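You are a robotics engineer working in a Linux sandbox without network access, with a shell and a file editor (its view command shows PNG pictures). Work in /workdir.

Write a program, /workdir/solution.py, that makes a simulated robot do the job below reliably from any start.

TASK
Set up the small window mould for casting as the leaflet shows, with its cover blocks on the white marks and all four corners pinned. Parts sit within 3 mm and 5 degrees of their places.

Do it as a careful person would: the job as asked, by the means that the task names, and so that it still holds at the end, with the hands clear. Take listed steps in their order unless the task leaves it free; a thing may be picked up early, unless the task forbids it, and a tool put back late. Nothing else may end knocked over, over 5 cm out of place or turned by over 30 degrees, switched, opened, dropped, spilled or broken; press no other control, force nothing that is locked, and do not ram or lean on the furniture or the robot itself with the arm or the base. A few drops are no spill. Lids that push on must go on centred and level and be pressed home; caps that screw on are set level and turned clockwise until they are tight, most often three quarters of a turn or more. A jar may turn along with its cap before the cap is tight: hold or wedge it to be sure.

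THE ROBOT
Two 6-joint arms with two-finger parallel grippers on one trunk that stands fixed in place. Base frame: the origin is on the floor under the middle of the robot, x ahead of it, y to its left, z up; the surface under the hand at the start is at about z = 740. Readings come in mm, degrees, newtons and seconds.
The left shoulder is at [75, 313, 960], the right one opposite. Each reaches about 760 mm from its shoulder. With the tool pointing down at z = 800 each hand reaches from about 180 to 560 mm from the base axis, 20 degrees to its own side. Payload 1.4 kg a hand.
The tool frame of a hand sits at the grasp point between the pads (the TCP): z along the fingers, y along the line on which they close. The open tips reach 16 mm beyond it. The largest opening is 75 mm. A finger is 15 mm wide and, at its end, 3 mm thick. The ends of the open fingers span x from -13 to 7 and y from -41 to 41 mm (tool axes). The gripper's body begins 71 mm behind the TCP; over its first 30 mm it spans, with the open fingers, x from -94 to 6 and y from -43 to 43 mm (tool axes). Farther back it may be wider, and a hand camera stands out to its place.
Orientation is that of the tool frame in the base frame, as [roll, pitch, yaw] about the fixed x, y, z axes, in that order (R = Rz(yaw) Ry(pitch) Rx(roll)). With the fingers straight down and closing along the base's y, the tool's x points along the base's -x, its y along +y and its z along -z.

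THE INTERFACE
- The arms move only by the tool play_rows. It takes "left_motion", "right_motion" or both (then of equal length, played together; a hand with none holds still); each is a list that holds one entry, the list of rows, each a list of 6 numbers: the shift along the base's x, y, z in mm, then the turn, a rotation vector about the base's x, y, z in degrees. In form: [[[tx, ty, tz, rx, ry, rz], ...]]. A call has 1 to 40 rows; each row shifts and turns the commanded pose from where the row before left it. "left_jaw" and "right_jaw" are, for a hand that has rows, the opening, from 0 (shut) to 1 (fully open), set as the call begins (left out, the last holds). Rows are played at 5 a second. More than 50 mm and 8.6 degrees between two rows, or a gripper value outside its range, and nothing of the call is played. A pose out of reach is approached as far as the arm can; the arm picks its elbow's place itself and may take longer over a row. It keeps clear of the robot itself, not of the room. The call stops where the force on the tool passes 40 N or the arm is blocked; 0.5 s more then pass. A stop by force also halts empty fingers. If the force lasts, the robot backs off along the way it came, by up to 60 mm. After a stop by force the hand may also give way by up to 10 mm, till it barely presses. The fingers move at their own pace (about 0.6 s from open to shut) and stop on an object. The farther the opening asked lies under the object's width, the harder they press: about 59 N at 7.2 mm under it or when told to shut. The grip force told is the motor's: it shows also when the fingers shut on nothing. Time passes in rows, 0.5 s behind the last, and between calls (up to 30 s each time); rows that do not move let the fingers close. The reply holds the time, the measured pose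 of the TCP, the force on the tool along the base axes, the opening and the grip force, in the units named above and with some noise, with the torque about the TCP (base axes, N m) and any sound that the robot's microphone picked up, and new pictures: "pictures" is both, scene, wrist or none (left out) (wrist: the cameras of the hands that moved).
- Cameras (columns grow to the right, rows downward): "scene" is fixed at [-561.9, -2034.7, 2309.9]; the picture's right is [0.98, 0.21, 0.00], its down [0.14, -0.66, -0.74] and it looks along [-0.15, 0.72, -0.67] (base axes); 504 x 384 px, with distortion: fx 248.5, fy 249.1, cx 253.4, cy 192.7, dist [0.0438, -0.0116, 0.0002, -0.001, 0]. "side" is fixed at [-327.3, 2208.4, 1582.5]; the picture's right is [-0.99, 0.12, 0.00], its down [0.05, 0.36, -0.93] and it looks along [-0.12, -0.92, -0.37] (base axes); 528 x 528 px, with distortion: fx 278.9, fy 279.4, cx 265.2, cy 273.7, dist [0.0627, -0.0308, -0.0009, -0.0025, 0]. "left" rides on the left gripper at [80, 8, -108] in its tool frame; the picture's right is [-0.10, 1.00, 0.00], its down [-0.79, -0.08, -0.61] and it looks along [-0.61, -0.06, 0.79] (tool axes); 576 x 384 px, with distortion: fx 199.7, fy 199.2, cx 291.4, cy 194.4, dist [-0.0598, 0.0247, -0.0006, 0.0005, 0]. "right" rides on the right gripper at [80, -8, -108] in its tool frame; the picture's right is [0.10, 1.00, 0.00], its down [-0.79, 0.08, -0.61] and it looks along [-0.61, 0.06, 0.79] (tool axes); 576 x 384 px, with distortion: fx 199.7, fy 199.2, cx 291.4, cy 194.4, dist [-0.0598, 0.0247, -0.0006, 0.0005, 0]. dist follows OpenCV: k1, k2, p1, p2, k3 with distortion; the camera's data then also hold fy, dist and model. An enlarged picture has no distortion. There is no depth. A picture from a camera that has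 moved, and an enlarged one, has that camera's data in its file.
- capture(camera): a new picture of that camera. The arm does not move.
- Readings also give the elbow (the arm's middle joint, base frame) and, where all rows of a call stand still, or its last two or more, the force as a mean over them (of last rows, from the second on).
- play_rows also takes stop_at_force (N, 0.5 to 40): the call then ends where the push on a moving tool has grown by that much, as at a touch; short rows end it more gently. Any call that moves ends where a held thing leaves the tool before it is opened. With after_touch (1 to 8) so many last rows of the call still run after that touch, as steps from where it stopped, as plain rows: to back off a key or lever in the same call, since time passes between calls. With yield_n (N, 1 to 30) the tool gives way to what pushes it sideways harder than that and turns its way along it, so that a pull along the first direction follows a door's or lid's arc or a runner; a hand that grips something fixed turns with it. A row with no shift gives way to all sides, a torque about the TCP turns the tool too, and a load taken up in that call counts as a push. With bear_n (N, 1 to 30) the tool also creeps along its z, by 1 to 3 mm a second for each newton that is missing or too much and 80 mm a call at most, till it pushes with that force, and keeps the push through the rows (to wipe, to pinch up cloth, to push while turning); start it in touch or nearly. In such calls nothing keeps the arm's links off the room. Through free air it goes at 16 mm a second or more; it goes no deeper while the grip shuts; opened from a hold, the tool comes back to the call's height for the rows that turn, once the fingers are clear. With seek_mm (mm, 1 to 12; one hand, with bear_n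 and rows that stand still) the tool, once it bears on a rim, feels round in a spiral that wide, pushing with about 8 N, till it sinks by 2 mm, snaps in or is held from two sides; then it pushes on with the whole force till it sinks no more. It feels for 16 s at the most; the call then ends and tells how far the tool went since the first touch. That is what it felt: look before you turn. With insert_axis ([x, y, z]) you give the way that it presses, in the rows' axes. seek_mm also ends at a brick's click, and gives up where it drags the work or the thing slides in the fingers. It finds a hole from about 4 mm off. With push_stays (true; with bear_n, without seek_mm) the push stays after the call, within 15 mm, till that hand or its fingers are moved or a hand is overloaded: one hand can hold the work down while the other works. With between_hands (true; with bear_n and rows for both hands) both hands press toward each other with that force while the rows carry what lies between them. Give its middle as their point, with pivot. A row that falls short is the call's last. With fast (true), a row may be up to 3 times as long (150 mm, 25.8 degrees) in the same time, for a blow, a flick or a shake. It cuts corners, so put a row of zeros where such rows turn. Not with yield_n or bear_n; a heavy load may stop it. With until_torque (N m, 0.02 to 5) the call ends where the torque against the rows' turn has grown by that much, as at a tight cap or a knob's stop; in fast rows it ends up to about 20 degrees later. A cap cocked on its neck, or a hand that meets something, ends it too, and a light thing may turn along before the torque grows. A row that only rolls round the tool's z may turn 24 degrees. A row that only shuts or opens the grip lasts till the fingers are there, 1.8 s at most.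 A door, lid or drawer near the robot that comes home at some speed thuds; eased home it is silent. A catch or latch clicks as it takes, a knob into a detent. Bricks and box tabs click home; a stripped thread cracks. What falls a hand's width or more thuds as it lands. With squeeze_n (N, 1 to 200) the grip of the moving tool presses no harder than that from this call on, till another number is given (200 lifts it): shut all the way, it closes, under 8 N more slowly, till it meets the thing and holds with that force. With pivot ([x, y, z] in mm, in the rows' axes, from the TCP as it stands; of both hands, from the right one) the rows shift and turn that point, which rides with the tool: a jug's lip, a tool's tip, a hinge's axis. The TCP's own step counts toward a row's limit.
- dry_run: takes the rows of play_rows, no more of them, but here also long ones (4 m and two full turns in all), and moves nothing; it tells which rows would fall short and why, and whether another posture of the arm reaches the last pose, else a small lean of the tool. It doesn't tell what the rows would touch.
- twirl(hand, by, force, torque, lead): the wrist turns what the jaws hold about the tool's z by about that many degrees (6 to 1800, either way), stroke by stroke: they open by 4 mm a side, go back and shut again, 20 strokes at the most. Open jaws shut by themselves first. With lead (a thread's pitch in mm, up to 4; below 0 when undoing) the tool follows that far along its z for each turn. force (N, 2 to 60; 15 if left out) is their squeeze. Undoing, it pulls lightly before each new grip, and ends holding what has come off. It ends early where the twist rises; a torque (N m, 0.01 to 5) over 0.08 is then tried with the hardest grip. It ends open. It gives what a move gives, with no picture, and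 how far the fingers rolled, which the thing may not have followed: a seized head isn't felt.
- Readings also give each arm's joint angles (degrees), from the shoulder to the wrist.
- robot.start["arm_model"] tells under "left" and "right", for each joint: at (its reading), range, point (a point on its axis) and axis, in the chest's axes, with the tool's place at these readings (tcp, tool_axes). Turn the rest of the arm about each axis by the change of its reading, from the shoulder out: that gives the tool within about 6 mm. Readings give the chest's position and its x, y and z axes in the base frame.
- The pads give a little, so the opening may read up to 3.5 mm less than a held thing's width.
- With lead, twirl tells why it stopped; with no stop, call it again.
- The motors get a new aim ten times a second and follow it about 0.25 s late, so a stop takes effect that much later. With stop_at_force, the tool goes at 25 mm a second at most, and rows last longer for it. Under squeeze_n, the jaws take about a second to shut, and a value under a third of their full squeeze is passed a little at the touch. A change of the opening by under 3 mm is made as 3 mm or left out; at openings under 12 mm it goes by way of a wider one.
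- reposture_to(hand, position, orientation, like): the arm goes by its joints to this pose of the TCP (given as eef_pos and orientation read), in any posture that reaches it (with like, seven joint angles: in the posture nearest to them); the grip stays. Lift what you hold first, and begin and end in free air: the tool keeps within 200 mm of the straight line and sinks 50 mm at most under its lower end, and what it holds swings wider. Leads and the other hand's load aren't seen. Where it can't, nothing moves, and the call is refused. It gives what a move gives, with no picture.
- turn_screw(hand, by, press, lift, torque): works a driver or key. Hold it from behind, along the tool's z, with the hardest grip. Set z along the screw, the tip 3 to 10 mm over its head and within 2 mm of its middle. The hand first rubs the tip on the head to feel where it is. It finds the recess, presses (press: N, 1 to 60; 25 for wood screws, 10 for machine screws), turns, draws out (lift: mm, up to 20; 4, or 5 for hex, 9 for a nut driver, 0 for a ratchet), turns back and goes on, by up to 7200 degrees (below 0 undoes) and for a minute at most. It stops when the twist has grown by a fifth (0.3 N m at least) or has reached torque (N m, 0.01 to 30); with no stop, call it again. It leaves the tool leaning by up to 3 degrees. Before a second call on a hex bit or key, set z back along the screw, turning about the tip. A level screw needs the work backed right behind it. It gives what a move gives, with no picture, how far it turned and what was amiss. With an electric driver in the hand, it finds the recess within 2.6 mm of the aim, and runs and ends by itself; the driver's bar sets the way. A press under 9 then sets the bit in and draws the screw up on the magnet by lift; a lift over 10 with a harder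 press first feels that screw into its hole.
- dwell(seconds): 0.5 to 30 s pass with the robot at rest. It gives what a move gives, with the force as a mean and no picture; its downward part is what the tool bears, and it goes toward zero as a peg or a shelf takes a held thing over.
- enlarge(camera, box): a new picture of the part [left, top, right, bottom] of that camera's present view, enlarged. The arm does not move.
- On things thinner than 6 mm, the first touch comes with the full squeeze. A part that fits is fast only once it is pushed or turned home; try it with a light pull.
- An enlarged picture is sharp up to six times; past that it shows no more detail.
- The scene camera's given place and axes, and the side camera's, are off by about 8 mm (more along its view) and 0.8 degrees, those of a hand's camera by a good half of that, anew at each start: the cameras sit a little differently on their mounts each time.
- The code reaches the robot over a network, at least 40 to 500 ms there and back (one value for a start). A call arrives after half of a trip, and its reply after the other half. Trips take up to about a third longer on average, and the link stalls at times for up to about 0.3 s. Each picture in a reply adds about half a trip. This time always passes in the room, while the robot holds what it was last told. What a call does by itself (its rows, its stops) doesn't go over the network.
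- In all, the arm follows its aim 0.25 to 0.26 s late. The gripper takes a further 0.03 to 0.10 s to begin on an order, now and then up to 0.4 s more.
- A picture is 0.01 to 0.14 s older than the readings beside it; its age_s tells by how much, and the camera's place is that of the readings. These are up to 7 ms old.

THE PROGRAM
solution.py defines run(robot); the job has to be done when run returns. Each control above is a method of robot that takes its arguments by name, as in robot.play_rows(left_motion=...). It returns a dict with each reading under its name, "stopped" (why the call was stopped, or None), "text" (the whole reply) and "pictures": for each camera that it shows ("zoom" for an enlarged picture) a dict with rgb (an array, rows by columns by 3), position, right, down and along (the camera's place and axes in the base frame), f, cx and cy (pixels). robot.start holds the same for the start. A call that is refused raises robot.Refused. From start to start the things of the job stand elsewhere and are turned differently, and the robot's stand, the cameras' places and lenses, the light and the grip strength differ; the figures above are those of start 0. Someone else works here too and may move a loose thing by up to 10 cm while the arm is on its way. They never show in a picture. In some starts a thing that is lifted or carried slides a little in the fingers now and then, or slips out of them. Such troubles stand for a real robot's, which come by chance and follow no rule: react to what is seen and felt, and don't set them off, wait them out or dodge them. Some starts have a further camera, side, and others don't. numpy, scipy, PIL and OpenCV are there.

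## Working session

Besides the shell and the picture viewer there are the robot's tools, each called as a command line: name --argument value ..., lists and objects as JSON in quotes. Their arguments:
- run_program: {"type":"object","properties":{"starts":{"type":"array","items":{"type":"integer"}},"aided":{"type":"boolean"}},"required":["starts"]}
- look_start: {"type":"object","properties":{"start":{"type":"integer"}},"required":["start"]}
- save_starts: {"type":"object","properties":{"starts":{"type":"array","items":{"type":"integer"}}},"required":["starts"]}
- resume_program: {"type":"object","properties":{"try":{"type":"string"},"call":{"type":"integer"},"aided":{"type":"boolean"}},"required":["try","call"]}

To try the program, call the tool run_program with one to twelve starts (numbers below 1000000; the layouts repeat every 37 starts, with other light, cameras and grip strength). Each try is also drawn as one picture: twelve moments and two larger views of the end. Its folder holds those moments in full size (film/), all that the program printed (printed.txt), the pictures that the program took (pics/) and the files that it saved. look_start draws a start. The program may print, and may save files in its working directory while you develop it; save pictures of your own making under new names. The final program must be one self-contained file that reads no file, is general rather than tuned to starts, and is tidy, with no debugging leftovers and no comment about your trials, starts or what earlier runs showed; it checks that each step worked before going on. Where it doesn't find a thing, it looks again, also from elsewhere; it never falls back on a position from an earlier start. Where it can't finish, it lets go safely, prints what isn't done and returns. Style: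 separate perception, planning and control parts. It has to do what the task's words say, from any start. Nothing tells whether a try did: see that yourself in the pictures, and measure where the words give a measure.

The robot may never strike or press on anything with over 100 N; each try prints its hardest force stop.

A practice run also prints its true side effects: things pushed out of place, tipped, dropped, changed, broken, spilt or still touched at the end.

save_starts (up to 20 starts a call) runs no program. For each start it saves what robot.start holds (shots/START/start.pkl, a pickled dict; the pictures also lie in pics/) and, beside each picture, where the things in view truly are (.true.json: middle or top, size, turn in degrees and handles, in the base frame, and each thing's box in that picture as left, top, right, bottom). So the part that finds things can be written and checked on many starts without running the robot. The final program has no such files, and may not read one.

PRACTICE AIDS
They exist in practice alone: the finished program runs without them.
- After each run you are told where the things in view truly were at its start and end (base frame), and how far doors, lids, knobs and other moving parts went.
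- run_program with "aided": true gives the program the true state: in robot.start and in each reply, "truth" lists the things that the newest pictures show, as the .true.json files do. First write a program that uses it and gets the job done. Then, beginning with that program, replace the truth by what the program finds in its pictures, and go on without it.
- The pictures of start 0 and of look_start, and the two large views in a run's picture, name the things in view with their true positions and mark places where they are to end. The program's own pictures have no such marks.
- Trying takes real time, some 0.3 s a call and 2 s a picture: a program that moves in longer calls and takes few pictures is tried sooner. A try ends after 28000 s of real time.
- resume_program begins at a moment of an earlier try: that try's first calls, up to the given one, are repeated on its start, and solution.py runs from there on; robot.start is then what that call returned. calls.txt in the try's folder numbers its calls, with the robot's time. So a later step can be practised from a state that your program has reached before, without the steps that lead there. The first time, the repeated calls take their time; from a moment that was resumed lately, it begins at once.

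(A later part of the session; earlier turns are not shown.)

```bash
cd /workdir && wc -l src/*.py && cat src/l_job.py
```

```text
   108 src/a_geometry.py
   115 src/b_shape.py
   170 src/c_parts.py
   221 src/d_arm.py
   193 src/e_edges.py
   289 src/f_shots.py
   285 src/g_chart.py
   160 src/h_room.py
   467 src/i_plan.py
   180 src/j_control.py
   295 src/k_scout.py
   450 src/l_job.py
  2933 total


# ============================================================================ the job: moving the parts

def is_slanting(tool):
    """Whether the hand's camera looks so flatly along the bench that it can't tell how far away a thing is."""
    return tool[2, 2] * 0.8 - tool[2, 0] * 0.6 > -0.4


class Worker(Scout):
    """Carries out Moves, and measures by sight before, during and after each."""

    def __init__(self, robot):
        super().__init__(robot)
        self.move = None

    def inspect(self, hand, thing):
        """Looks closely at a thing; at both ends of a long one, to learn where it lies along its length and which way round."""
        self.take_turn(hand)
        kind = thing.kind
        for _ in range(3):
            before, axes = thing.centre, rot('z', yaw_of(thing.pose))
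            cov = spread_of((15 if kind.shape.endless else 3, 3, 0.3, 0.3, 0.3, 6 if kind.small else 2), axes)
            cov = self.sight(self.look_at(hand, thing), thing, cov, None if kind.small else rival_poses(thing, (0, -12, 12, -25, 25)))
            if doubt(cov) < 4 and norm(thing.centre - before) < 8:
                return

    def widest_jaw(self, hand, thing, tool, width):
        """The widest useful opening with which the fingers come to and go from this pose."""
        room, near = self.room(hand, thing), np.array([tool @ shift(z=-lead) for lead in (0, LEAD / 2, LEAD)])
        gaps = {jaw: room.gaps(near, hand_balls(jaw)).min() for jaw in width + JAW_PLAY + np.array([0, 4, 9])}
        return max(jaw for jaw, gap in gaps.items() if gap > min(gaps[width + JAW_PLAY], 5) - 0.5)

    def approach(self, move, ready):
        """Takes the hand to the pose `ready`, measures the thing from there and returns the tool's pose on it."""
        hand, thing = move.hand, move.thing
        self.go(hand, hand.joints(hand.within_reach(ready)))
        hand.settle(ready, tries=1)
        shot = self.look(hand, thing.features if thing.kind.small else ())
        if thing.kind.small:
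            cov = spread_of((0.8 if is_slanting(ready) else 3, 3, 0.3, 0.3, 0.3, 8), turn_towards(thing.centre - shot.camera[:3, 3]))
        else:
            cov = spread_of((1, 3, 0.3, 0.3, 0.3, 1), rot('z', yaw_of(thing.pose)))
        self.sight(shot, thing, cov)
        hand.believe(shot.camera)
        return thing.pose @ move.grasp.tool

    def take_hold(self, move):
        """Closes the fingers on the thing. Returns the tool's pose."""
        hand, thing, grasp = move.hand, move.thing, move.grasp
        jaw = self.widest_jaw(hand, thing, move.start @ grasp.tool, grasp.width)
        hand.set_jaw(jaw)
        tool = self.approach(move, move.start @ grasp.tool @ shift(z=-LEAD))
        hand.settle(tool @ shift(z=-0.7 * LEAD), tolerance=1.5, tries=2)
        hand.glide(way(tool @ shift(z=-0.7 * LEAD), tool))
        bias = hand.bias
        if thing.kind.small and norm(step(hand.tool, tool)[:3]) > 1.3 and norm(hand.settle(tool, 1.1, 3)[:3]) > 1.5:
            hand.set_jaw(grasp.width + 3.5)
            hand.glide(tool[None])
        hand.bias = bias
        if not hand.close_on(thing, grasp):
            self.let_go(hand, jaw)
            raise Missing(thing)
        return tool

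    def pick(self, move):
        hand, tool = move.hand, self.take_hold(move)
        if self.other(hand).held:
            return self.take_over(hand, tool)
        lift = np.array([tool] * 3 + list(way(tool, shift(z=entry_of(move.thing) + HOVER) @ tool)))
        hand.glide(lift, hand.weight * np.maximum(1 - np.arange(1, len(lift) + 1) / 4, 0), rest=4)

    def drag(self, move):
        """Slides a thing over the bench, which bears its weight, and lets go once the arm no longer pulls."""
        hand, tool = move.hand, self.take_hold(move)
        try:
            end = move.stroke.motion @ tool
            hand.glide(way(tool, end, pace=3), hand.weight, rest=5)
            lag = step(hand.tools(hand.q, hand.weight), end)[:3] * (1, 1, 0)
            hand.glide(way(end, moved(end, lag.clip(-15, 15))), hand.weight, rest=5)
            hand.glide(hand.tools(hand.q, hand.weight)[None], hand.weight, rest=5)
        finally:
            pose = hand.tools(hand.q, hand.weight) @ hand.grip
            self.let_go(hand, hand.opening + 2 * JAW_PLAY)
            move.thing.pose = flat(*pose[:2, 3], TABLE, yaw_of(pose))
        self.identify(move.thing)

    def rake(self, move):
        """Sets the held rod's end down behind a small thing and draws that along the bench."""
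        hand, pushed, before = move.hand, move.stroke.pushed, move.stroke.pushed.centre
        tools = way_along(move, hand.grip)
        self.arrive(hand, tools[0])
        shot = self.look(hand, pushed.features)
        with contextlib.suppress(Missing):
            self.sight(shot, pushed, spread_of((0.8, 3, 0.3, 0.3, 0.3, 8), turn_towards(before - shot.camera[:3, 3])))
            hand.believe(shot.camera)
        tools = moved(tools, (pushed.centre - before) * (1, 1, 0))
        hand.settle(tools[0], tolerance=1.5, tries=2)
        hand.glide(way(*tools, pace=3), rest=4)
        pushed.pose = move.stroke.motion @ pushed.pose

    def take_over(self, hand, tool):
        """Shifts the weight of what both hands hold to this one, and takes the other away."""
        giver = self.other(hand)
        last, shares = giver.tool, np.linspace(0, hand.weight, 5)
        hand.glide(np.array([tool] * 5), shares[::-1], rest=3)
        giver.glide(np.array([last] * 5), shares, rest=3)
        self.let_go(giver, giver.opening + 2 * JAW_PLAY)
        self.park(giver)

    def sight_held(self, shot, hand, cov, starts=None):
        """Measures what the hand holds, which may have slid or turned between the pads. Returns None if that fails."""
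        thing = hand.held
        with contextlib.suppress(Missing):
            return self.sight(shot, thing, cov, starts, least=0.75)
        with contextlib.suppress(Missing):
            return self.sight(shot, thing, 2 * cov, slipped_poses(thing, hand.tool) if thing.kind.small else starts, least=0.58)

    def size_up(self, hand, slack):
        """Measures how the held thing sits in the fingers, with the other camera too if the hand's own is not enough.

        slack scales how far it may have slid.
        """
        thing, other = hand.held, self.other(hand)
        shot = self.look(hand, thing.features if thing.kind.small else ())
        if thing.kind.shape.endless:
            return
        A, camera_cov, shot.cov = adjoint(shift(*-thing.centre) @ shot.camera), shot.cov, np.zeros((6, 6))
        prior = slack ** 2 * spread_of((1.3, 0.6, 1.6, 1, 2, 1) if thing.kind.small else (4, 1, 3, 1.5, 4, 1.5), hand.tool[:3, :3])
        own = self.sight_held(shot, hand, prior)
        cov = (prior if own is None else own) + A @ camera_cov @ A.T
        if doubt(cov) > 0.9 + 0.5 * thing.kind.small or slack > 1.5 or norm(step(hand.tool @ hand.grip, thing.pose)) > 6:
            hand.grip = inv(hand.tool) @ thing.pose
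            shot, cov = self.look_at(other, thing, cov, (300, 430), 70), 1.5 * cov + spread_of([0.5 * slack] * 6)
            others = self.sight_held(shot, hand, cov, rival_poses(thing, (0, -8, 8), turned=False))
            self.park(other)
            if others is None and own is None:
                raise Trouble(f'a {thing.kind.name} sits wrongly in the fingers')
        hand.grip = inv(hand.tool) @ thing.pose

    def arrive(self, hand, pose):
        self.go(hand, hand.joints(hand.within_reach(pose)))
        if norm(hand.settle(pose, tolerance=1.5, tries=2)[:3]) > 16:
            hand.adrift = True
            raise Trouble(f'something holds up the {hand.side} hand')

    def lookout(self, hand, hover):
        """A tool pose, if possible `hover` itself, from which nothing hides a small held thing from the hand's camera."""
        back, kind = -hover[:3, 2], hand.held.kind
        poses = np.array([hover] + [moved(hover, unit(heading) * length) for length in (20, 40, 65) for heading in (Z, Z + back, back)])
        free = hand.reaches(poses, 3) & (self.room(hand).gaps(poses, self.balls(hand)) > 8)
        for pose in [hover, *poses[free]] if kind.small else ():
            eye, points = carry(pose, hand.model.seat[:3, 3]), carry(pose @ hand.grip, kind.outline)
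            if not any(t.kind.shape.hides(carry(inv(t.pose), eye), carry(inv(t.pose), points), 3).any()
                       for t in self.things if t is not hand.held):
                return pose
        return hover

    def tools_for(self, hand, poses):
        """The tool poses that take the held thing through these poses, ending higher if the fingers would touch down first."""
        tools, room, balls = poses @ inv(hand.grip), self.room(hand), hand_balls(hand.opening)
        for rise in np.arange(0, 15 if hand.held.kind is PIN else 5):
            ends = np.array([tools[0], shift(z=rise) @ tools[-1]])
            if room.gaps(ends, balls).min() > -0.5 and hand.reaches(ends).all():
                return np.array([*tools[:-1], ends[1]])
        raise Trouble(f'a {hand.held.kind.name} has slid too far in the fingers')

    def put(self, move):
        """Sets the held thing down. A part that has to be pressed home is let go only once it is seated."""
        hand, thing, kind = move.hand, move.thing, move.thing.kind
        poses, press = way_in(move, self.things), kind.press if move.goal is not None else min(kind.press, 1)
        for attempt in range(4):
            hover = lookout = poses[0] @ inv(hand.grip)
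            if move.goal is not None:
                lookout = self.lookout(hand, hover)
                self.arrive(hand, lookout)
                self.size_up(hand, 1 + 0.6 * attempt)
            tools = poses @ inv(hand.grip) if move.goal is None else self.tools_for(hand, poses)
            if move.goal is None or lookout is not hover:
                self.arrive(hand, tools[0])
                self.look(hand)
            hand.settle(tools[0], tries=3)
            seated = self.thread(hand, tools[-1], poses[-1]) if kind is PIN and move.goal is not None else self.lower(hand, tools, press)
            if seated or move.goal is None or (attempt and not press):
                break
            hand.glide(way(hand.tool, tools[0]), rest=4)
        else:
            raise Trouble(f'a {kind.name} does not go into its place')
        thing.pose = poses[-1]
        self.let_go(hand, self.widest_jaw(hand, thing, tools[-1], move.grasp.width))

    def thread(self, hand, last, seated):
        """Dips the point of a held pin lightly into its hole and, if it went in, presses it on to the tool pose `last`.

        Tells whether the pin is then about as deep as its pose `seated`.
        """
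        above, dipped = (shift(z=PIN.entry + height) @ seated @ inv(hand.grip) for height in (5, -12))
        hand.settle(above, tolerance=0.8, tries=3)
        hand.glide(way(above, dipped, pace=1.5), rest=7)
        if hand.tool[2, 3] > dipped[2, 3] + 7:
            return False
        with contextlib.suppress(Trouble):
            for press in (PIN.press, 2.2 * PIN.press):
                if self.lower(hand, np.array([hand.tool, last]), press) or hand.tool[2, 3] < last[2, 3] + 2.2:
                    return True
        return hand.tool[2, 3] < last[2, 3] + 7

    def lower(self, hand, tools, press):
        """Takes the held thing down through the tool poses. Tells whether it got there."""
        if not press:
            hand.glide(way(*tools[:-1], shift(z=1) @ tools[-1]), rest=3)
            bias = hand.bias
            seated = hand.settle(shift(z=1) @ tools[-1], tries=4)[2] > -2.5
            hand.bias = hand.bias if seated else bias
            return seated
        hand.glide(way(*tools, pace=2), rest=6)
        hand.glide(np.array([tools[-1]] * 6), np.linspace(0, hand.weight + press, 6))
        seated = hand.tools(hand.q, hand.weight + press)[2, 3] < tools[-1][2, 3] + 2.5
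        hand.glide(np.array([tools[-1]] * 4), np.linspace(hand.weight + press, hand.weight * seated, 4), rest=3)
        return seated

    def leeway(self, hand, poses):
        """For each pose, how far the hand's controller is from halting it before the trunk; very negative out of reach."""
        gaps, reached = np.full(len(poses), -99.0), hand.reaches(poses)
        gaps[reached] = body_gaps(hand.side, hand.joints(poses)[reached], hand_balls(hand.opening), 10)
        return gaps

    def let_go(self, hand, jaw):
        hand.held = None
        hand.set_jaw(jaw)
        tool, back = hand.tool, -hand.tool[:3, 2]
        ways = [way(tool, moved(tool, LEAD * heading), pace=3.5) for heading in (back, unit(Z + back), Z)]
        poses = max(ways, key=lambda poses: min(self.leeway(hand, poses[-1:])[0], 0))
        hand.glide(poses, rest=4, dither=np.linspace(0.3, 1.2, len(poses)))

    def check(self, hand, thing, rise, close_by=False):
        """Measures a thing where it should rest; it may stand higher by about `rise`."""
        cov = spread_of((2.5, 2.5, rise, 0.7, 0.7, 5) if thing.kind.small else (2.5, 2.5, rise, rise / 2, rise / 2, 0.7))
        if thing.kind.small and close_by:
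            with contextlib.suppress(Missing):
                cov = self.sight(self.look(hand, thing.features), thing, cov, least=0.7)
        for _ in range(2):
            if doubt(cov) > 0.9:
                cov = self.sight(self.look_at(hand, thing, cov), thing, cov, least=0.6 if thing.kind.small else 0.45)

    def carry_out(self, move):
        thing = move.thing
        self.take_turn(move.hand)
        thing.pose, thing.goal, self.move = move.start, None, move
        if move.stroke and not move.stroke.pushed:
            return self.drag(move)
        self.pick(move)
        if move.stroke:
            return self.rake(move)
        if move.onward:
            self.go(move.hand, move.hand.joints(move.end @ inv(move.hand.grip)))
            move.hand.settle(move.end @ inv(move.hand.grip), tolerance=1.5, tries=3)
            self.size_up(move.hand, 1)
            move = move.onward
            self.pick(move._replace(start=thing.pose))
            self.move = move._replace(start=move.end)
        self.put(move)
        if move.grasp.rough:
            self.identify(thing)
        else:
            self.check(move.hand, thing, 1.5 if move.entry and not thing.kind.shape.endless else 0.3, close_by=True)


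class Job(Worker):
    """Builds up the mould in the leaflet's order, and sets right what goes wrong on the way."""

    MOST_SETBACKS = 18

    def __init__(self, robot):
        super().__init__(robot)
        self.planner, self.lost, self.doubtful = Planner(self), [], []
        self.setbacks = collections.Counter()

    def due_kind(self):
        return next((kind for kind in STEPS if self.open_goals(kind)), None)

    def lose(self, thing):
        if thing in self.things and not any(hand.held is thing for hand in self.hands):
            self.things.remove(thing)
            self.lost.append(thing)
            self.phantoms.append(thing)

    def doubt_around(self, place, reach):
        """Notes the loosely seated parts that something at this place may have shifted."""
        self.doubtful += [t for t in self.things if t.goal is not None and not t.kind.press and t not in self.doubtful
                          and norm(carry(t.pose, t.kind.outline)[:, :2] - place[:2], axis=1).min() < reach]

    def judge(self, thing, goal, strict):
        """Books the thing as in its place if it is near enough, else as bound for it."""
        distance, angle = thing.misfit(goal)
        good = distance < (2.0 if strict else 2.7) and angle < (3.0 if strict else 4.2)
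        if thing.kind is PIN:
            good = distance < 5 and angle < 8 and thing.pose[2, 3] < goal[2, 3] + (2.5 if strict else 3.5)
        thing.goal, thing.bound_for = goal if good else None, goal
        return good

    def back_off(self, hand):
        """Takes a hand that was stopped a little way into the open, and takes up its position anew."""
        balls, tool, room = self.balls(hand), hand.tool, self.room(hand)
        ways = [way(tool, shift(*25 * heading) @ tool) for heading in (Z, -tool[:3, 2], unit(Z + X), unit(Z - X), unit(Z + Y), unit(Z - Y), X)]
        luck = self.rng.uniform(0, 1 + 4 * hand.halts, len(ways))
        merits = [np.minimum(room.gaps(poses, balls, cap=10), self.leeway(hand, poses)).mean() for poses in ways] + luck
        hand.halts += 1
        hand.glide(ways[np.argmax(merits)], rest=3, dither=0)
        hand.resync()

    def free_hands(self):
        """Brings both hands, empty, into free air. What a hand still holds is set down, best where it came from."""
        for hand in self.hands:
            if hand.held and not hand.still_holds():
                thing, hand.held = hand.held, None
                self.lose(thing)
                self.doubt_around(thing.centre, thing.kind.radius + 60)
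            if hand.adrift:
                self.doubt_around(hand.tool[:3, 3], 60)
                self.back_off(hand)
        for hand in sorted((hand for hand in self.hands if hand.held), key=lambda hand: hand is self.move.hand):
            if self.other(hand).held:
                self.let_go(hand, hand.opening + 2 * JAW_PLAY)
                continue
            self.take_turn(hand)
            origin, self.move = self.move.start, self.move._replace(start=None)
            move = self.planner.retreat(hand, self.move.grasp.width, origin)
            if move is None:
                raise Trouble(f'there is no place for the {hand.held.kind.name} in the {hand.side} hand')
            self.put(move)
            self.identify(move.thing)

    def book_finds(self):
        """Books the loose parts of the due kind that turn out to be in an open place."""
        kind = self.due_kind()
        for thing in (thing for thing in self.all_of(kind) if thing.goal is None):
            goal = min(self.open_goals(kind), key=lambda goal: thing.misfit(goal)[0])
            if thing.misfit(goal)[0] < 5 and thing.bound_for is None:
                self.judge(thing, goal, strict=True)

    def recheck(self, thing):
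        """Looks at a placed part again. It counts as shifted or missing only if both hands' cameras say so."""
        goal, booked, (near, far) = thing.goal, thing.pose, self.nearest_hands(thing.centre)
        self.take_turn(near)
        with contextlib.suppress(Missing):
            self.check(near, thing, 0.3)
            if self.judge(thing, goal, strict=False):
                return
        self.take_turn(far)
        cov = spread_of((2.5, 2.5, 0.3, 0.3, 0.3, 3 if thing.kind.small else 0.7))
        shot = self.look_at(far, thing, cov)
        if shot is None:
            self.take_turn(near)
            shot = self.look_at(near, thing, cov)
        self.sight(shot, thing, cov, [thing.pose, booked], least=0.55)
        self.judge(thing, goal, strict=False)

    def review(self):
        """Looks for what is lost, and again at what may have shifted."""
        while self.lost:
            last = self.lost.pop()
            self.things = [thing for thing in self.things if thing is not last]
            self.search_near(last)
            self.book_finds()
        while self.doubtful:
            thing = self.doubtful.pop()
            if thing.goal is not None and thing in self.things:
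                self.recheck(thing)

    def advance(self, kind):
        """Makes one move towards filling the goals of this kind."""
        loose = [thing for thing in self.all_of(kind) if thing.goal is None]
        if not loose:
            self.setbacks[kind] += 3
            if not self.recover(self.survey({}, True), kind):
                self.phantoms.clear()
            return self.book_finds()
        move = self.planner.next_move(kind)
        if move and (not move.thing.kind.small or is_slanting(move.start @ move.grasp.tool)):
            if move.stroke and move.stroke.pushed:
                self.identify(move.stroke.pushed)
            self.inspect(move.hand, move.thing)
            move = self.planner.next_move(kind, move.thing)
        if move is None:
            self.setbacks[kind] += 2
            for thing in loose:
                self.lose(thing)
            raise Trouble(f'no {kind.name} can be taken to its place')
        if move.stroke:
            self.setbacks[kind] += 0.25
            self.planner.unrakable.clear()
            self.lost += [move.stroke.pushed] * bool(move.stroke.pushed)
        self.carry_out(move)
        if move.goal is not None and not self.judge(move.thing, move.goal, strict=self.setbacks[kind] < 2):
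            raise Trouble(f'a {kind.name} is off its place')
        if move.thing.kind is ROD and not move.stroke:
            self.doubt_around(move.thing.centre, 100)

    def work(self):
        """Goes on until all is done or one step has had too many setbacks."""
        for _ in range(120):
            try:
                self.free_hands()
                self.review()
                self.move = None
                if self.due_kind() is None:
                    return
                self.advance(self.due_kind())
            except Trouble as trouble:
                print(trouble)
                self.setbacks[self.due_kind()] += 1
                if isinstance(trouble, Missing):
                    self.lose(trouble.thing)
                if self.move:
                    self.planner.shunned.append(self.move)
            if self.setbacks[self.due_kind()] > self.MOST_SETBACKS:
                return

    def leave(self):
        """Lets go of what is still held, as low as it can be put, and takes the hands clear."""
        with contextlib.suppress(Trouble):
            self.free_hands()
        for hand in self.hands:
            with contextlib.suppress(Trouble):
                if hand.held:
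                    self.lower(hand, np.array([hand.tool, shift(z=TABLE - carry(hand.held.pose, hand.held.kind.outline)[:, 2].min()) @ hand.tool]), 1)
                    self.let_go(hand, hand.opening + 2 * JAW_PLAY)
        for hand in self.hands:
            with contextlib.suppress(Trouble):
                self.park(hand)


def finish(job):
    job.work()
    job.leave()
    for kind in STEPS:
        if job.open_goals(kind):
            print(f'Not done: {len(job.open_goals(kind))} of {len(kind.goals)} x {kind.name}')


def run(robot):
    job = Job(robot)
    try:
        job.start_up()
    except Trouble as trouble:
        print(f'Not done: nothing is set up, as {trouble}')
        job.leave()
    else:
        finish(job)
```

```bash
cd /workdir && sed -n 1,330p src/i_plan.py
```

```text
# ============================================================================ planning: grasps and moves

Move = collections.namedtuple('Move', 'risk hand thing grasp start end entry goal stroke onward', defaults=[None, None])
Move.__doc__ = """A hand takes a thing from pose start to pose end, which it first meets at the height `entry`.

If there is a stroke, the thing then goes on along the bench.
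If there is an onward Move, the end is in the air and the other hand takes over there.
"""
Stroke = collections.namedtuple('Stroke', 'motion pushed')
Stroke.__doc__ = """A held thing's level motion in the world, and the thing that it pushes along if it serves as a rake."""
Stand = collections.namedtuple('Stand', 'pose entry goal stroke risks symmetry')
Stand.__doc__ = """A pose in which a thing is or could be, and for each hand and grasp its risk and the symmetry to use."""

LEAD = 35.0         # the empty hand comes and goes this far along its fingers
HOVER = 12.0        # a held thing is measured this high above where it first meets the mould
MOVE_RISK = 3.0     # what any move counts, on the scale of the risks below
TIP_CORNERS = np.array([(6, 0, 15.5, 1), (-6.5, 0, 15.5, 1)])
HAND_CORNERS = np.array([(x, y, z, 1) for x, wide, z in ((-94, 43, -68), (-92, 43, -52), (102, 10, -113)) for y in (wide, -wide)])


def clears(kind, grasp):
    """Whether the open hand stays clear of the thing itself."""
    balls = hand_balls(grasp.width + JAW_PLAY)
    return (kind.shape.distance(carry(grasp.tool, balls[:, :3])) - balls[:, 3]).min() > 2


@functools.cache
def usable_grasps(kind, handles=False):
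    return [grasp for grasp in kind.grasps + kind.handles * handles if clears(kind, grasp)]


def tip_heights(tools, widths):
    """The height of the lowest corner of the open fingertips."""
    return (tools[..., 2, :] @ TIP_CORNERS.T).min(-1) - np.abs(tools[..., 2, 1]) * (widths / 2 + 2.5)


def tool_risks(hand, room, kg, tools, widths, rise, slop=0.0):
    """The risk of bringing the hand to each tool pose, opened for the width, and lifting a load from there.

    A fingertip may just brush the table, and other things by `slop` mm. Tilted jaws get little hold of what lies on the table.
    Without a room, this is a quick and hopeful estimate from the arm's reach.
    """
    lowest = np.minimum(tip_heights(tools, widths) + 2, (tools[:, 2] @ HAND_CORNERS.T).min(1)) - TABLE
    index, risks = np.flatnonzero((tools[:, 2, 2] < -0.35) & (lowest > 1)), np.full(len(tools), np.inf)
    tools, widths, tight = tools[index], widths[index], np.exp(-lowest[index] / 1.8)
    spare, leeway = hand.model.slack(hand.model.rough_joints(tools)) + 1, np.full(len(tools), 24.0)
    for poses in (tools, tools @ shift(z=-LEAD), moved(tools, rise * Z)) if room else ():
        for width in np.unique(widths):
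            some = np.flatnonzero((spare > 1.5) & (tight < 0.65) & (widths == width))
            if len(some):
                qs = hand.model.joints(poses[some])
                sag = gravity_torques(qs, [(5, kg, FLANGE[:3, 3])]) / hand.STIFFNESS
                spare[some] = np.minimum.reduce([spare[some], hand.model.slack(qs), slack(qs - sag) + 1])
                balls = hand_balls(width + JAW_PLAY)
                tight[some] += np.exp(-np.maximum(room.gaps(poses[some], balls, cap=12, floor=False) + slop, 0) / 1.8)
                leeway[some] = np.minimum.reduce([leeway[some], *(body_gaps(hand.side, q, balls, 24) for q in (qs, qs - sag))])
    risk = 4 * tight + 3 * np.exp(-np.maximum(spare, 0) / 3) + 6 * np.exp(-np.maximum(leeway, 0) / 4)
    risk += 1 + tools[:, 2, 2] + 8 * tools[:, 2, 1] ** 2 * (lowest[index] < 9)
    risks[index] = np.where((spare > 1.5) & (tight < 0.65) & (leeway > -1), risk, np.inf)
    return risks


def nips(thing, hand, room, slop, count=20):
    """The best rough grasps of a small thing where it lies: askew, with tilted jaws, or by its near edge."""
    kind, grasps, tools = thing.kind, [], []
    corners, middle = carry(thing.pose, kind.painted.corners), carry(thing.pose, kind.middle)
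    heading = np.degrees(np.arctan2(*(middle - hand.model.shoulder_place)[1::-1]))
    for yaw, lean, spin, short in itertools.product((0, 9, -9, 20, -20, 40, -40, 65, -65, 90, -90), (0, 20, 38, 48, 53, 56, 58, 60, 62),
                                                    (0, 15, -15, 30, -30, 42, -42, 55, -55), (0, 3, 6)):
        R = tool_turn(heading + yaw, lean) @ rot('z', spin)
        across = (corners - middle) @ R[:, 1]
        width = 2 * round(np.ptp(across) / 2)
        tool = frame(R, middle + R[:, 1] * (across.min() + across.max()) / 2) @ shift(0.5, 0, -12.5 - short)
        raised = max(corners[:, 2].min() - tip_heights(tool, width), 0)
        tools.append(shift(z=raised) @ tool)
        grasps.append(Grasp(inv(thing.pose) @ tools[-1], width, True, 3.5 + width / 10 + short / 2.5 + raised / 2))
    risks = tool_risks(hand, room, kind.kg, np.array(tools), np.array([grasp.width for grasp in grasps]), HOVER, slop)
    order = np.argsort(risks + [grasp.cost for grasp in grasps])[:np.isfinite(risks).sum()]
    return list(itertools.islice((grasps[i] for i in order if clears(kind, grasps[i])), count))


def free_places(kind, rest, room, is_bare, rng, count):
    """Random poses in which a thing could be set down to rest so, on the bench or on the mould's plate."""
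    rest, found = shift(*-carry(rest, kind.centre)[:2]) @ rest, []
    for _ in range(count // 25 + 1):
        places = rng.uniform((-130 if kind.small else -190, -520), (370, 520), (1000, 2))
        yaws = np.where(rng.uniform(size=1000) < 0.5, rng.uniform(0, 360, 1000), 90 * rng.integers(4, size=1000))
        poses = np.array([flat(*place, 0, yaw) @ rest for place, yaw in zip(places, yaws)])
        feet = (poses[:, :2, :3] @ kind.outline.T + poses[:, :2, 3:]).transpose(0, 2, 1)
        on_plate = (np.abs(feet) < PLATE - 4).all((1, 2))
        poses[~on_plate, 2, 3] += TABLE
        free = room.gaps(moved(poses, 12 * Z), held_balls(kind, IDENTITY), cap=13) > 11.5
        found += list(poses[free & (on_plate | (is_bare(feet).mean(1) > 0.8))])
        if len(found) >= count:
            break
    return found[:count]


def entry_of(thing):
    """How far a thing has to rise to come clear of what it rests in."""
    if is_standing_pin(thing):
        return PIN.entry
    in_mould = any(norm(thing.centre - carry(goal, thing.kind.centre)) < 20 for goal in thing.kind.goals)
    return thing.kind.entry if in_mould else 6.0


def obstacle_over(thing, others, lowest):
    """One of the others that the thing would meet on rising straight up, from `lowest` mm above its pose on."""
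    for rise, other in itertools.product(np.arange(lowest, entry_of(thing) + HOVER, 6), others):
        if other is not thing and other.centre[2] > thing.centre[2] + lowest - 25 * (lowest == 0):
            least = 5 if lowest == 0 and other.goal is None else 0.5
            if distances_between(Thing(thing.kind, shift(z=rise) @ thing.pose), other).min() < least:
                return other
    return None


def least_risky(moves):
    return min((move for move in moves if move and np.isfinite(move.risk)), key=lambda move: move.risk, default=None)


class Transport:
    """The ways in which the hands could take one thing from where it is to other Stands.

    Grasps like those of the shunned Moves count as riskier.
    """

    def __init__(self, scout, thing, shunned=(), slop=0, nipping=False, grasps=None):
        self.scout, self.thing, self.hands, self.slop = scout, thing, scout.hands, slop
        self.rooms = [scout.room(hand, thing, PARKED) for hand in self.hands]
        self.grasps = grasps or usable_grasps(thing.kind) + [
            grasp for hand, room in zip(self.hands, self.rooms) if nipping for grasp in nips(thing, hand, room, slop)]
        self.tools, self.widths, self.rough, costs = (np.array(column) for column in zip(*self.grasps))
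        failures = np.zeros((2, len(costs)))
        for move in (move for move in shunned if move.thing.kind is thing.kind):
            alike = norm(self.tools[:, :3, :3] - move.grasp.tool[:3, :3], axis=(1, 2)) < 0.3
            failures[self.hands.index(move.hand)] += np.where(alike, 1, 0.3)
        self.costs = MOVE_RISK + costs + 1.5 * failures ** 1.5
        self.start = self.stand(thing.pose, entry_of(thing))

    @property
    def awkwardness(self):
        """The least risk of picking the thing up."""
        return (self.start.risks + self.costs).min() - MOVE_RISK

    def stand(self, pose, entry, goal=None, chosen=True, rooms=None, stroke=None):
        kind = self.thing.kind
        chosen = np.broadcast_to(chosen & ~(self.rough & (goal is not None)), self.costs.shape)
        risks = np.where(chosen, 0, np.inf)[:, None].repeat(len(kind.symmetries), 1)
        for place in [pose] if stroke is None else [pose, *way(pose, stroke.motion @ pose, pace=60)]:
            tools = place @ kind.symmetries[:, None] @ self.tools
            for row, hand, room in zip(risks, self.hands, rooms or self.rooms):
                some = np.nonzero(np.isfinite(row))
                found = tool_risks(hand, room, kind.kg, tools[some], self.widths[some[1]], entry + HOVER, self.slop * (place is self.thing.pose))
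                row[some] = np.maximum(row[some], found)
        return Stand(pose, entry, goal, stroke, risks.min(1), risks.argmin(1))

    def move(self, start, end):
        """The least risky Move from Stand to Stand."""
        risks = start.risks + end.risks + self.costs
        h, g = np.unravel_index(np.argmin(risks), risks.shape)
        poses = (stand.pose @ self.thing.kind.symmetries[stand.symmetry[h, g]] for stand in (start, end))
        return Move(risks[h, g], self.hands[h], self.thing, self.grasps[g], *poses, end.entry, end.goal, end.stroke)

    def by_way_of(self, spots, start, end, chosen, direct):
        """The first Move on the safest way from Stand to Stand, on which the thing may be set down at spots and taken anew.

        Spots are rated hopefully until they come to lie on the best way. Returns None if there is no way.
        """
        stands = [self.stand(*spot, chosen=chosen, rooms=(None, None)) for spot in spots] + [end]
        risks = np.array([stand.risks for stand in stands])
        toll = np.array([norm(pose[:2, 3]) / 400 + (entry == 0) for pose, entry in spots])
        unchecked, last = np.r_[np.ones(len(spots), bool), False], len(spots)
        for count in range(200 if spots else 0):
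            left = np.r_[np.full(last, np.inf), 0]
            for _ in range(4):
                onward = (risks + left[:, None, None]).min(0) + self.costs
                left[:-1] = (risks[:-1] + onward).min((1, 2)) + toll + unchecked[:-1] * count / 8
            totals = (start.risks + self.costs + risks).min((1, 2)) + left
            chain = [np.argmin(totals if direct else totals[:-1])]
            if not np.isfinite(totals[chain[0]]):
                return None
            while chain[-1] != last:
                chain.append(np.argmin((risks[chain[-1]] + self.costs + risks).min((1, 2)) + left))
            if not unchecked[chain].any():
                return self.move(start, stands[chain[0]])._replace(risk=totals[chain[0]])
            for k in (k for k in chain if unchecked[k]):
                stands[k] = self.stand(*spots[k], chosen=chosen)
                risks[k], unchecked[k] = stands[k].risks, False
        return None

    def roundabout(self, start, goal, direct=True, aside=False):
        """The first Move on a way to the goal that leads over other places, or None. `aside` keeps these off the plate."""
        kind, scout, end = self.thing.kind, self.scout, self.stand(goal, self.thing.kind.entry, goal)
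        if np.isinf(start.risks.min() + end.risks.min()):
            return None
        spots = [(other, kind.entry) for other in scout.open_goals(kind) if other is not goal and kind.shape.endless and not aside]
        for rests, chosen in ((kind.rests[:1], np.isfinite(start.risks) | np.isfinite(end.risks)), (kind.rests, True)):
            for rest in rests:
                places = free_places(kind, rest, self.rooms[0], scout.is_bare, scout.rng, 500 // len(rests))
                spots += [(pose, 0.0) for pose in places if not aside or (np.abs(pose[:2, 3]) > PLATE).any()]
            move = self.by_way_of(spots, start, end, chosen, direct and not aside)
            if move:
                return move
        return None

    def handover(self, goal):
        """A Move in which one hand lifts and turns a toppled thing, for the other to take it and stand it up; or None."""
        rng, kind, offers = self.scout.rng, self.thing.kind, []
        leaves_room = (self.widths < 30) | (np.abs(self.tools[:, 0, 3]) > 30)
        for place, yaw, roll in rng.uniform(((-90, -90, 140), (0, 0, 0), (20, 20, 20)), ((120, 90, 220), (360,) * 3, (70,) * 3), (600, 3, 3)):
            pose = frame(rot('z', yaw[0]) @ rot('x', np.copysign(roll[0], self.thing.pose[2, 1])), place)
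            air = self.stand(pose, 0.0, rooms=(None, None))
            giving, taking = (self.start.risks + air.risks + self.costs)[:, leaves_room].min(1), (air.risks + self.costs)[:, ~self.rough].min(1)
            offers += [(giving[h] + taking[1 - h], h, pose) for h in (0, 1)]
        for risk, h, pose in sorted(offers, key=lambda offer: offer[0])[:12]:
            giver, gives = self.hands[h], (np.arange(2) == h)[:, None]
            lift = self.move(self.start, self.stand(pose, 0.0, chosen=gives & leaves_room))
            if np.isfinite(lift.risk):
                beside = self.scout.room(self.hands[1 - h], self.thing, giver.model.joints(lift.end @ lift.grasp.tool), max(lift.grasp.width, 10))
                air = self.stand(pose, 0.0, chosen=~gives & ~self.rough, rooms=(beside, beside))
                onward = self.roundabout(air, goal, direct=False)
                if onward:
                    return lift._replace(onward=onward)
        return None

    def lay_out(self):
        """A Move that takes a toppled thing to the open bench, where it comes to lie on its back; or None."""
        scout, kind, moves = self.scout, self.thing.kind, []
        for rest in kind.lies[1:4] if np.isfinite(self.start.risks).any() else ():
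            for pose in free_places(kind, rest, self.rooms[0], scout.is_bare, scout.rng, 30):
                move = self.move(self.start, self.stand(pose, 0.0, chosen=np.isfinite(self.start.risks)))
                if np.isfinite(move.risk):
                    lying = self.stand(pose @ inv(rest) @ kind.lies[1], 6.0)
                    moves.append(move._replace(risk=move.risk + (lying.risks + self.costs).min()))
        return least_risky(moves)


# ============================================================================ planning: what is out of reach

def remoteness(scout, place):
    """A risk that grows with how far out a place is."""
    return max(min(norm((place - hand.model.shoulder_place)[:2]) for hand in scout.hands) - 600, 0) / 20


def slides_freely(kind, room, pose, motion, gap):
    """Whether a thing can go along the bench and stay `gap` mm from the obstacles, or no nearer than it is at first."""
    gaps = room.gaps(np.array([pose, *way(pose, motion @ pose, pace=12)]), held_balls(kind, IDENTITY), cap=gap, floor=False)
    return gaps.min() > gaps[0] - 1 and gaps[-1] > gap - 1


def plan_drag(scout, thing, goal, shunned):
    """A Move that drags a thing over the bench to where it can be lifted to its goal, or at least nearer; or None."""
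    kind, moves = thing.kind, []
    lifts, drags = Transport(scout, thing, shunned), Transport(scout, thing, shunned, grasps=usable_grasps(kind, handles=True))
    end, start = lifts.stand(goal, kind.entry, goal), drags.stand(thing.pose, -HOVER)
    for x, y, turn in scout.rng.uniform((-130, -220, -45), (20, 220, 45), (3000, 3)) * scout.rng.uniform(0.2, 1, (3000, 1)):
        motion = shift(*thing.centre) @ flat(x, y, 0, turn) @ shift(*-thing.centre)
        if len(moves) < 150 and slides_freely(kind, lifts.rooms[0], thing.pose, motion, 10):
            move = drags.move(start._replace(risks=0), drags.stand(thing.pose, -HOVER, None, np.isfinite(start.risks), stroke=Stroke(motion, None)))
            if np.isfinite(move.risk):
                onward = lifts.move(lifts.stand(motion @ thing.pose, entry_of(thing)), end).risk
                hope = 14 + remoteness(scout, carry(motion, thing.centre))
                moves.append(move._replace(start=move.end, risk=move.risk + min(onward, hope) + norm((x, y, 2 * turn)) / 150))
    return least_risky(moves)


class Raking:
    """Plans how a rod, held as a rake, draws in a small thing that would be hard to pick up once it is due."""

    HARD, HOPELESS = 5.3, 9.0
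    GAP = 11.0      # the rod comes down this far behind the thing
    NOTCHES = [(flat(x, y, 22.3), BAR.entry) for x in (0, -30) for y in (66, 22, -22, -66)]

    def __init__(self, scout, thing):
        earlier = STEPS[:STEPS.index(thing.kind)]
        self.scout, self.thing, self.later = scout, thing, copy.copy(scout)
        self.later.things = [t for t in scout.things if t.kind not in (*earlier, thing.kind)]
        self.later.things += [Thing(kind, goal) for kind in earlier for goal in kind.goals]
        self.inward = min((hand.model.shoulder_place - thing.centre for hand in scout.hands), key=norm)
        hard = self.HARD if remoteness(scout, thing.centre) else self.HOPELESS
        self.needed = not is_standing_pin(thing) and self.awkwardness(thing.pose) >= hard

    def awkwardness(self, pose):
        return min(Transport(self.later, Thing(self.thing.kind, pose)).awkwardness, self.HOPELESS)

    def burden(self, pose, room):
        """How bad it is to have the thing at this pose: hard to pick up, far out, and then also barred from coming nearer."""
        awkwardness, far = self.awkwardness(pose), remoteness(self.scout, carry(pose, self.thing.kind.centre))
        ways = (shift(*turn_towards(self.inward) @ rot('z', slant) @ X * 90) for slant in (0, 25, -25))
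        barred = awkwardness > self.HARD and not any(slides_freely(self.thing.kind, room, pose, motion, 8) for motion in ways)
        return awkwardness + (3 * (awkwardness - self.HARD) if barred else far)

    def random_stroke(self, rng):
        """A pose in which a rod has its low end behind the thing, a Stroke from there, and the risk of passing the thing by.

        In a narrow place only a steep rod gets behind the thing, and it keeps it for a short way only.
        """
        middle = carry(self.thing.pose, self.thing.kind.middle)
        side, (slant, overshoot, steepness, length) = rng.choice((1, -1)), rng.uniform((5, 8, 0.12, 35), (120, 40, 1, 160))
        slope, risk = steepness * 11 / (overshoot + 6), steepness ** 3
        if rng.uniform() < 0.3:
            slant, overshoot, length = rng.uniform((-30, 3, 40), (60, 8, 60))
            slope, risk = 7 / overshoot, 2
        push, outward = (turn_towards(self.inward) @ rot('z', side * slant) @ np.diag([1, side, 1])).T[:2]
        rear = ((carry(self.thing.pose, self.thing.kind.outline) - middle) @ push).min()
        tip = (middle + outward * overshoot + push * (rear - self.GAP - 3)) * (1, 1, 0) + Z * (TABLE + 3)
        pose = frame(turn_towards(outward) @ rot('y', np.degrees(np.arctan(slope))), tip) @ shift(x=-135)
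        return pose, Stroke(shift(*length * push), self.thing), risk + 3 * np.exp((10 - overshoot) / 8)

    def outcomes(self, stroke):
        """The two likeliest poses of the thing after a stroke, which turns it square to the rod."""
        thing, travel = self.thing, stroke.motion[:3, 3]
        push, lengthwise = unit(travel), thing.pose[:3, np.ptp(thing.kind.outline, axis=0).argmax()]
        rear, turn = (carry(thing.pose, thing.kind.outline) @ push).min(), wrap(yaw_of(turn_towards(push) @ turn_towards(lengthwise).T), 90)
        poses = [nudged(thing.pose, thing.centre, (0, 0, 0, 0, 0, by)) for by in (turn, turn - 90 * np.sign(turn))]
        return [moved(pose, travel + push * (rear - self.GAP - (carry(pose, thing.kind.outline) @ push).min())) for pose in poses]

    def plan(self, rod, shunned):
        """The best stroke with this rod, or a Move that first lays the rod out for the other hand; None if nothing helps."""
        scout, thing, offers = self.scout, self.thing, []
        ways = Transport(scout, rod, shunned, grasps=usable_grasps(ROD, handles=True))
        room = Room([(t.pose, t.kind.boxes) for t in scout.things if t not in (rod, thing)])
        now, rng = self.burden(thing.pose, room), np.random.default_rng(len(shunned))
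        strokes = [(pose, stroke, toll) for pose, stroke, toll in (self.random_stroke(rng) for _ in range(1500))
                   if room.gaps(np.array([pose, *way(pose, stroke.motion @ pose, pace=15)]), held_balls(ROD, IDENTITY), 5, False).min() > 4
                   and slides_freely(thing.kind, room, thing.pose, stroke.motion, 8)]
        for pose, stroke, toll in sorted(strokes, key=lambda entry: remoteness(scout, carry(entry[1].motion, thing.centre))):
            hopeful = len(offers) < 20 and np.isfinite(ways.stand(pose, 18, rooms=(None, None), stroke=stroke).risks)
            if np.any(hopeful) and (left := np.dot((0.7, 0.3), [self.burden(after, room) for after in self.outcomes(stroke)])) < now - 1:
```

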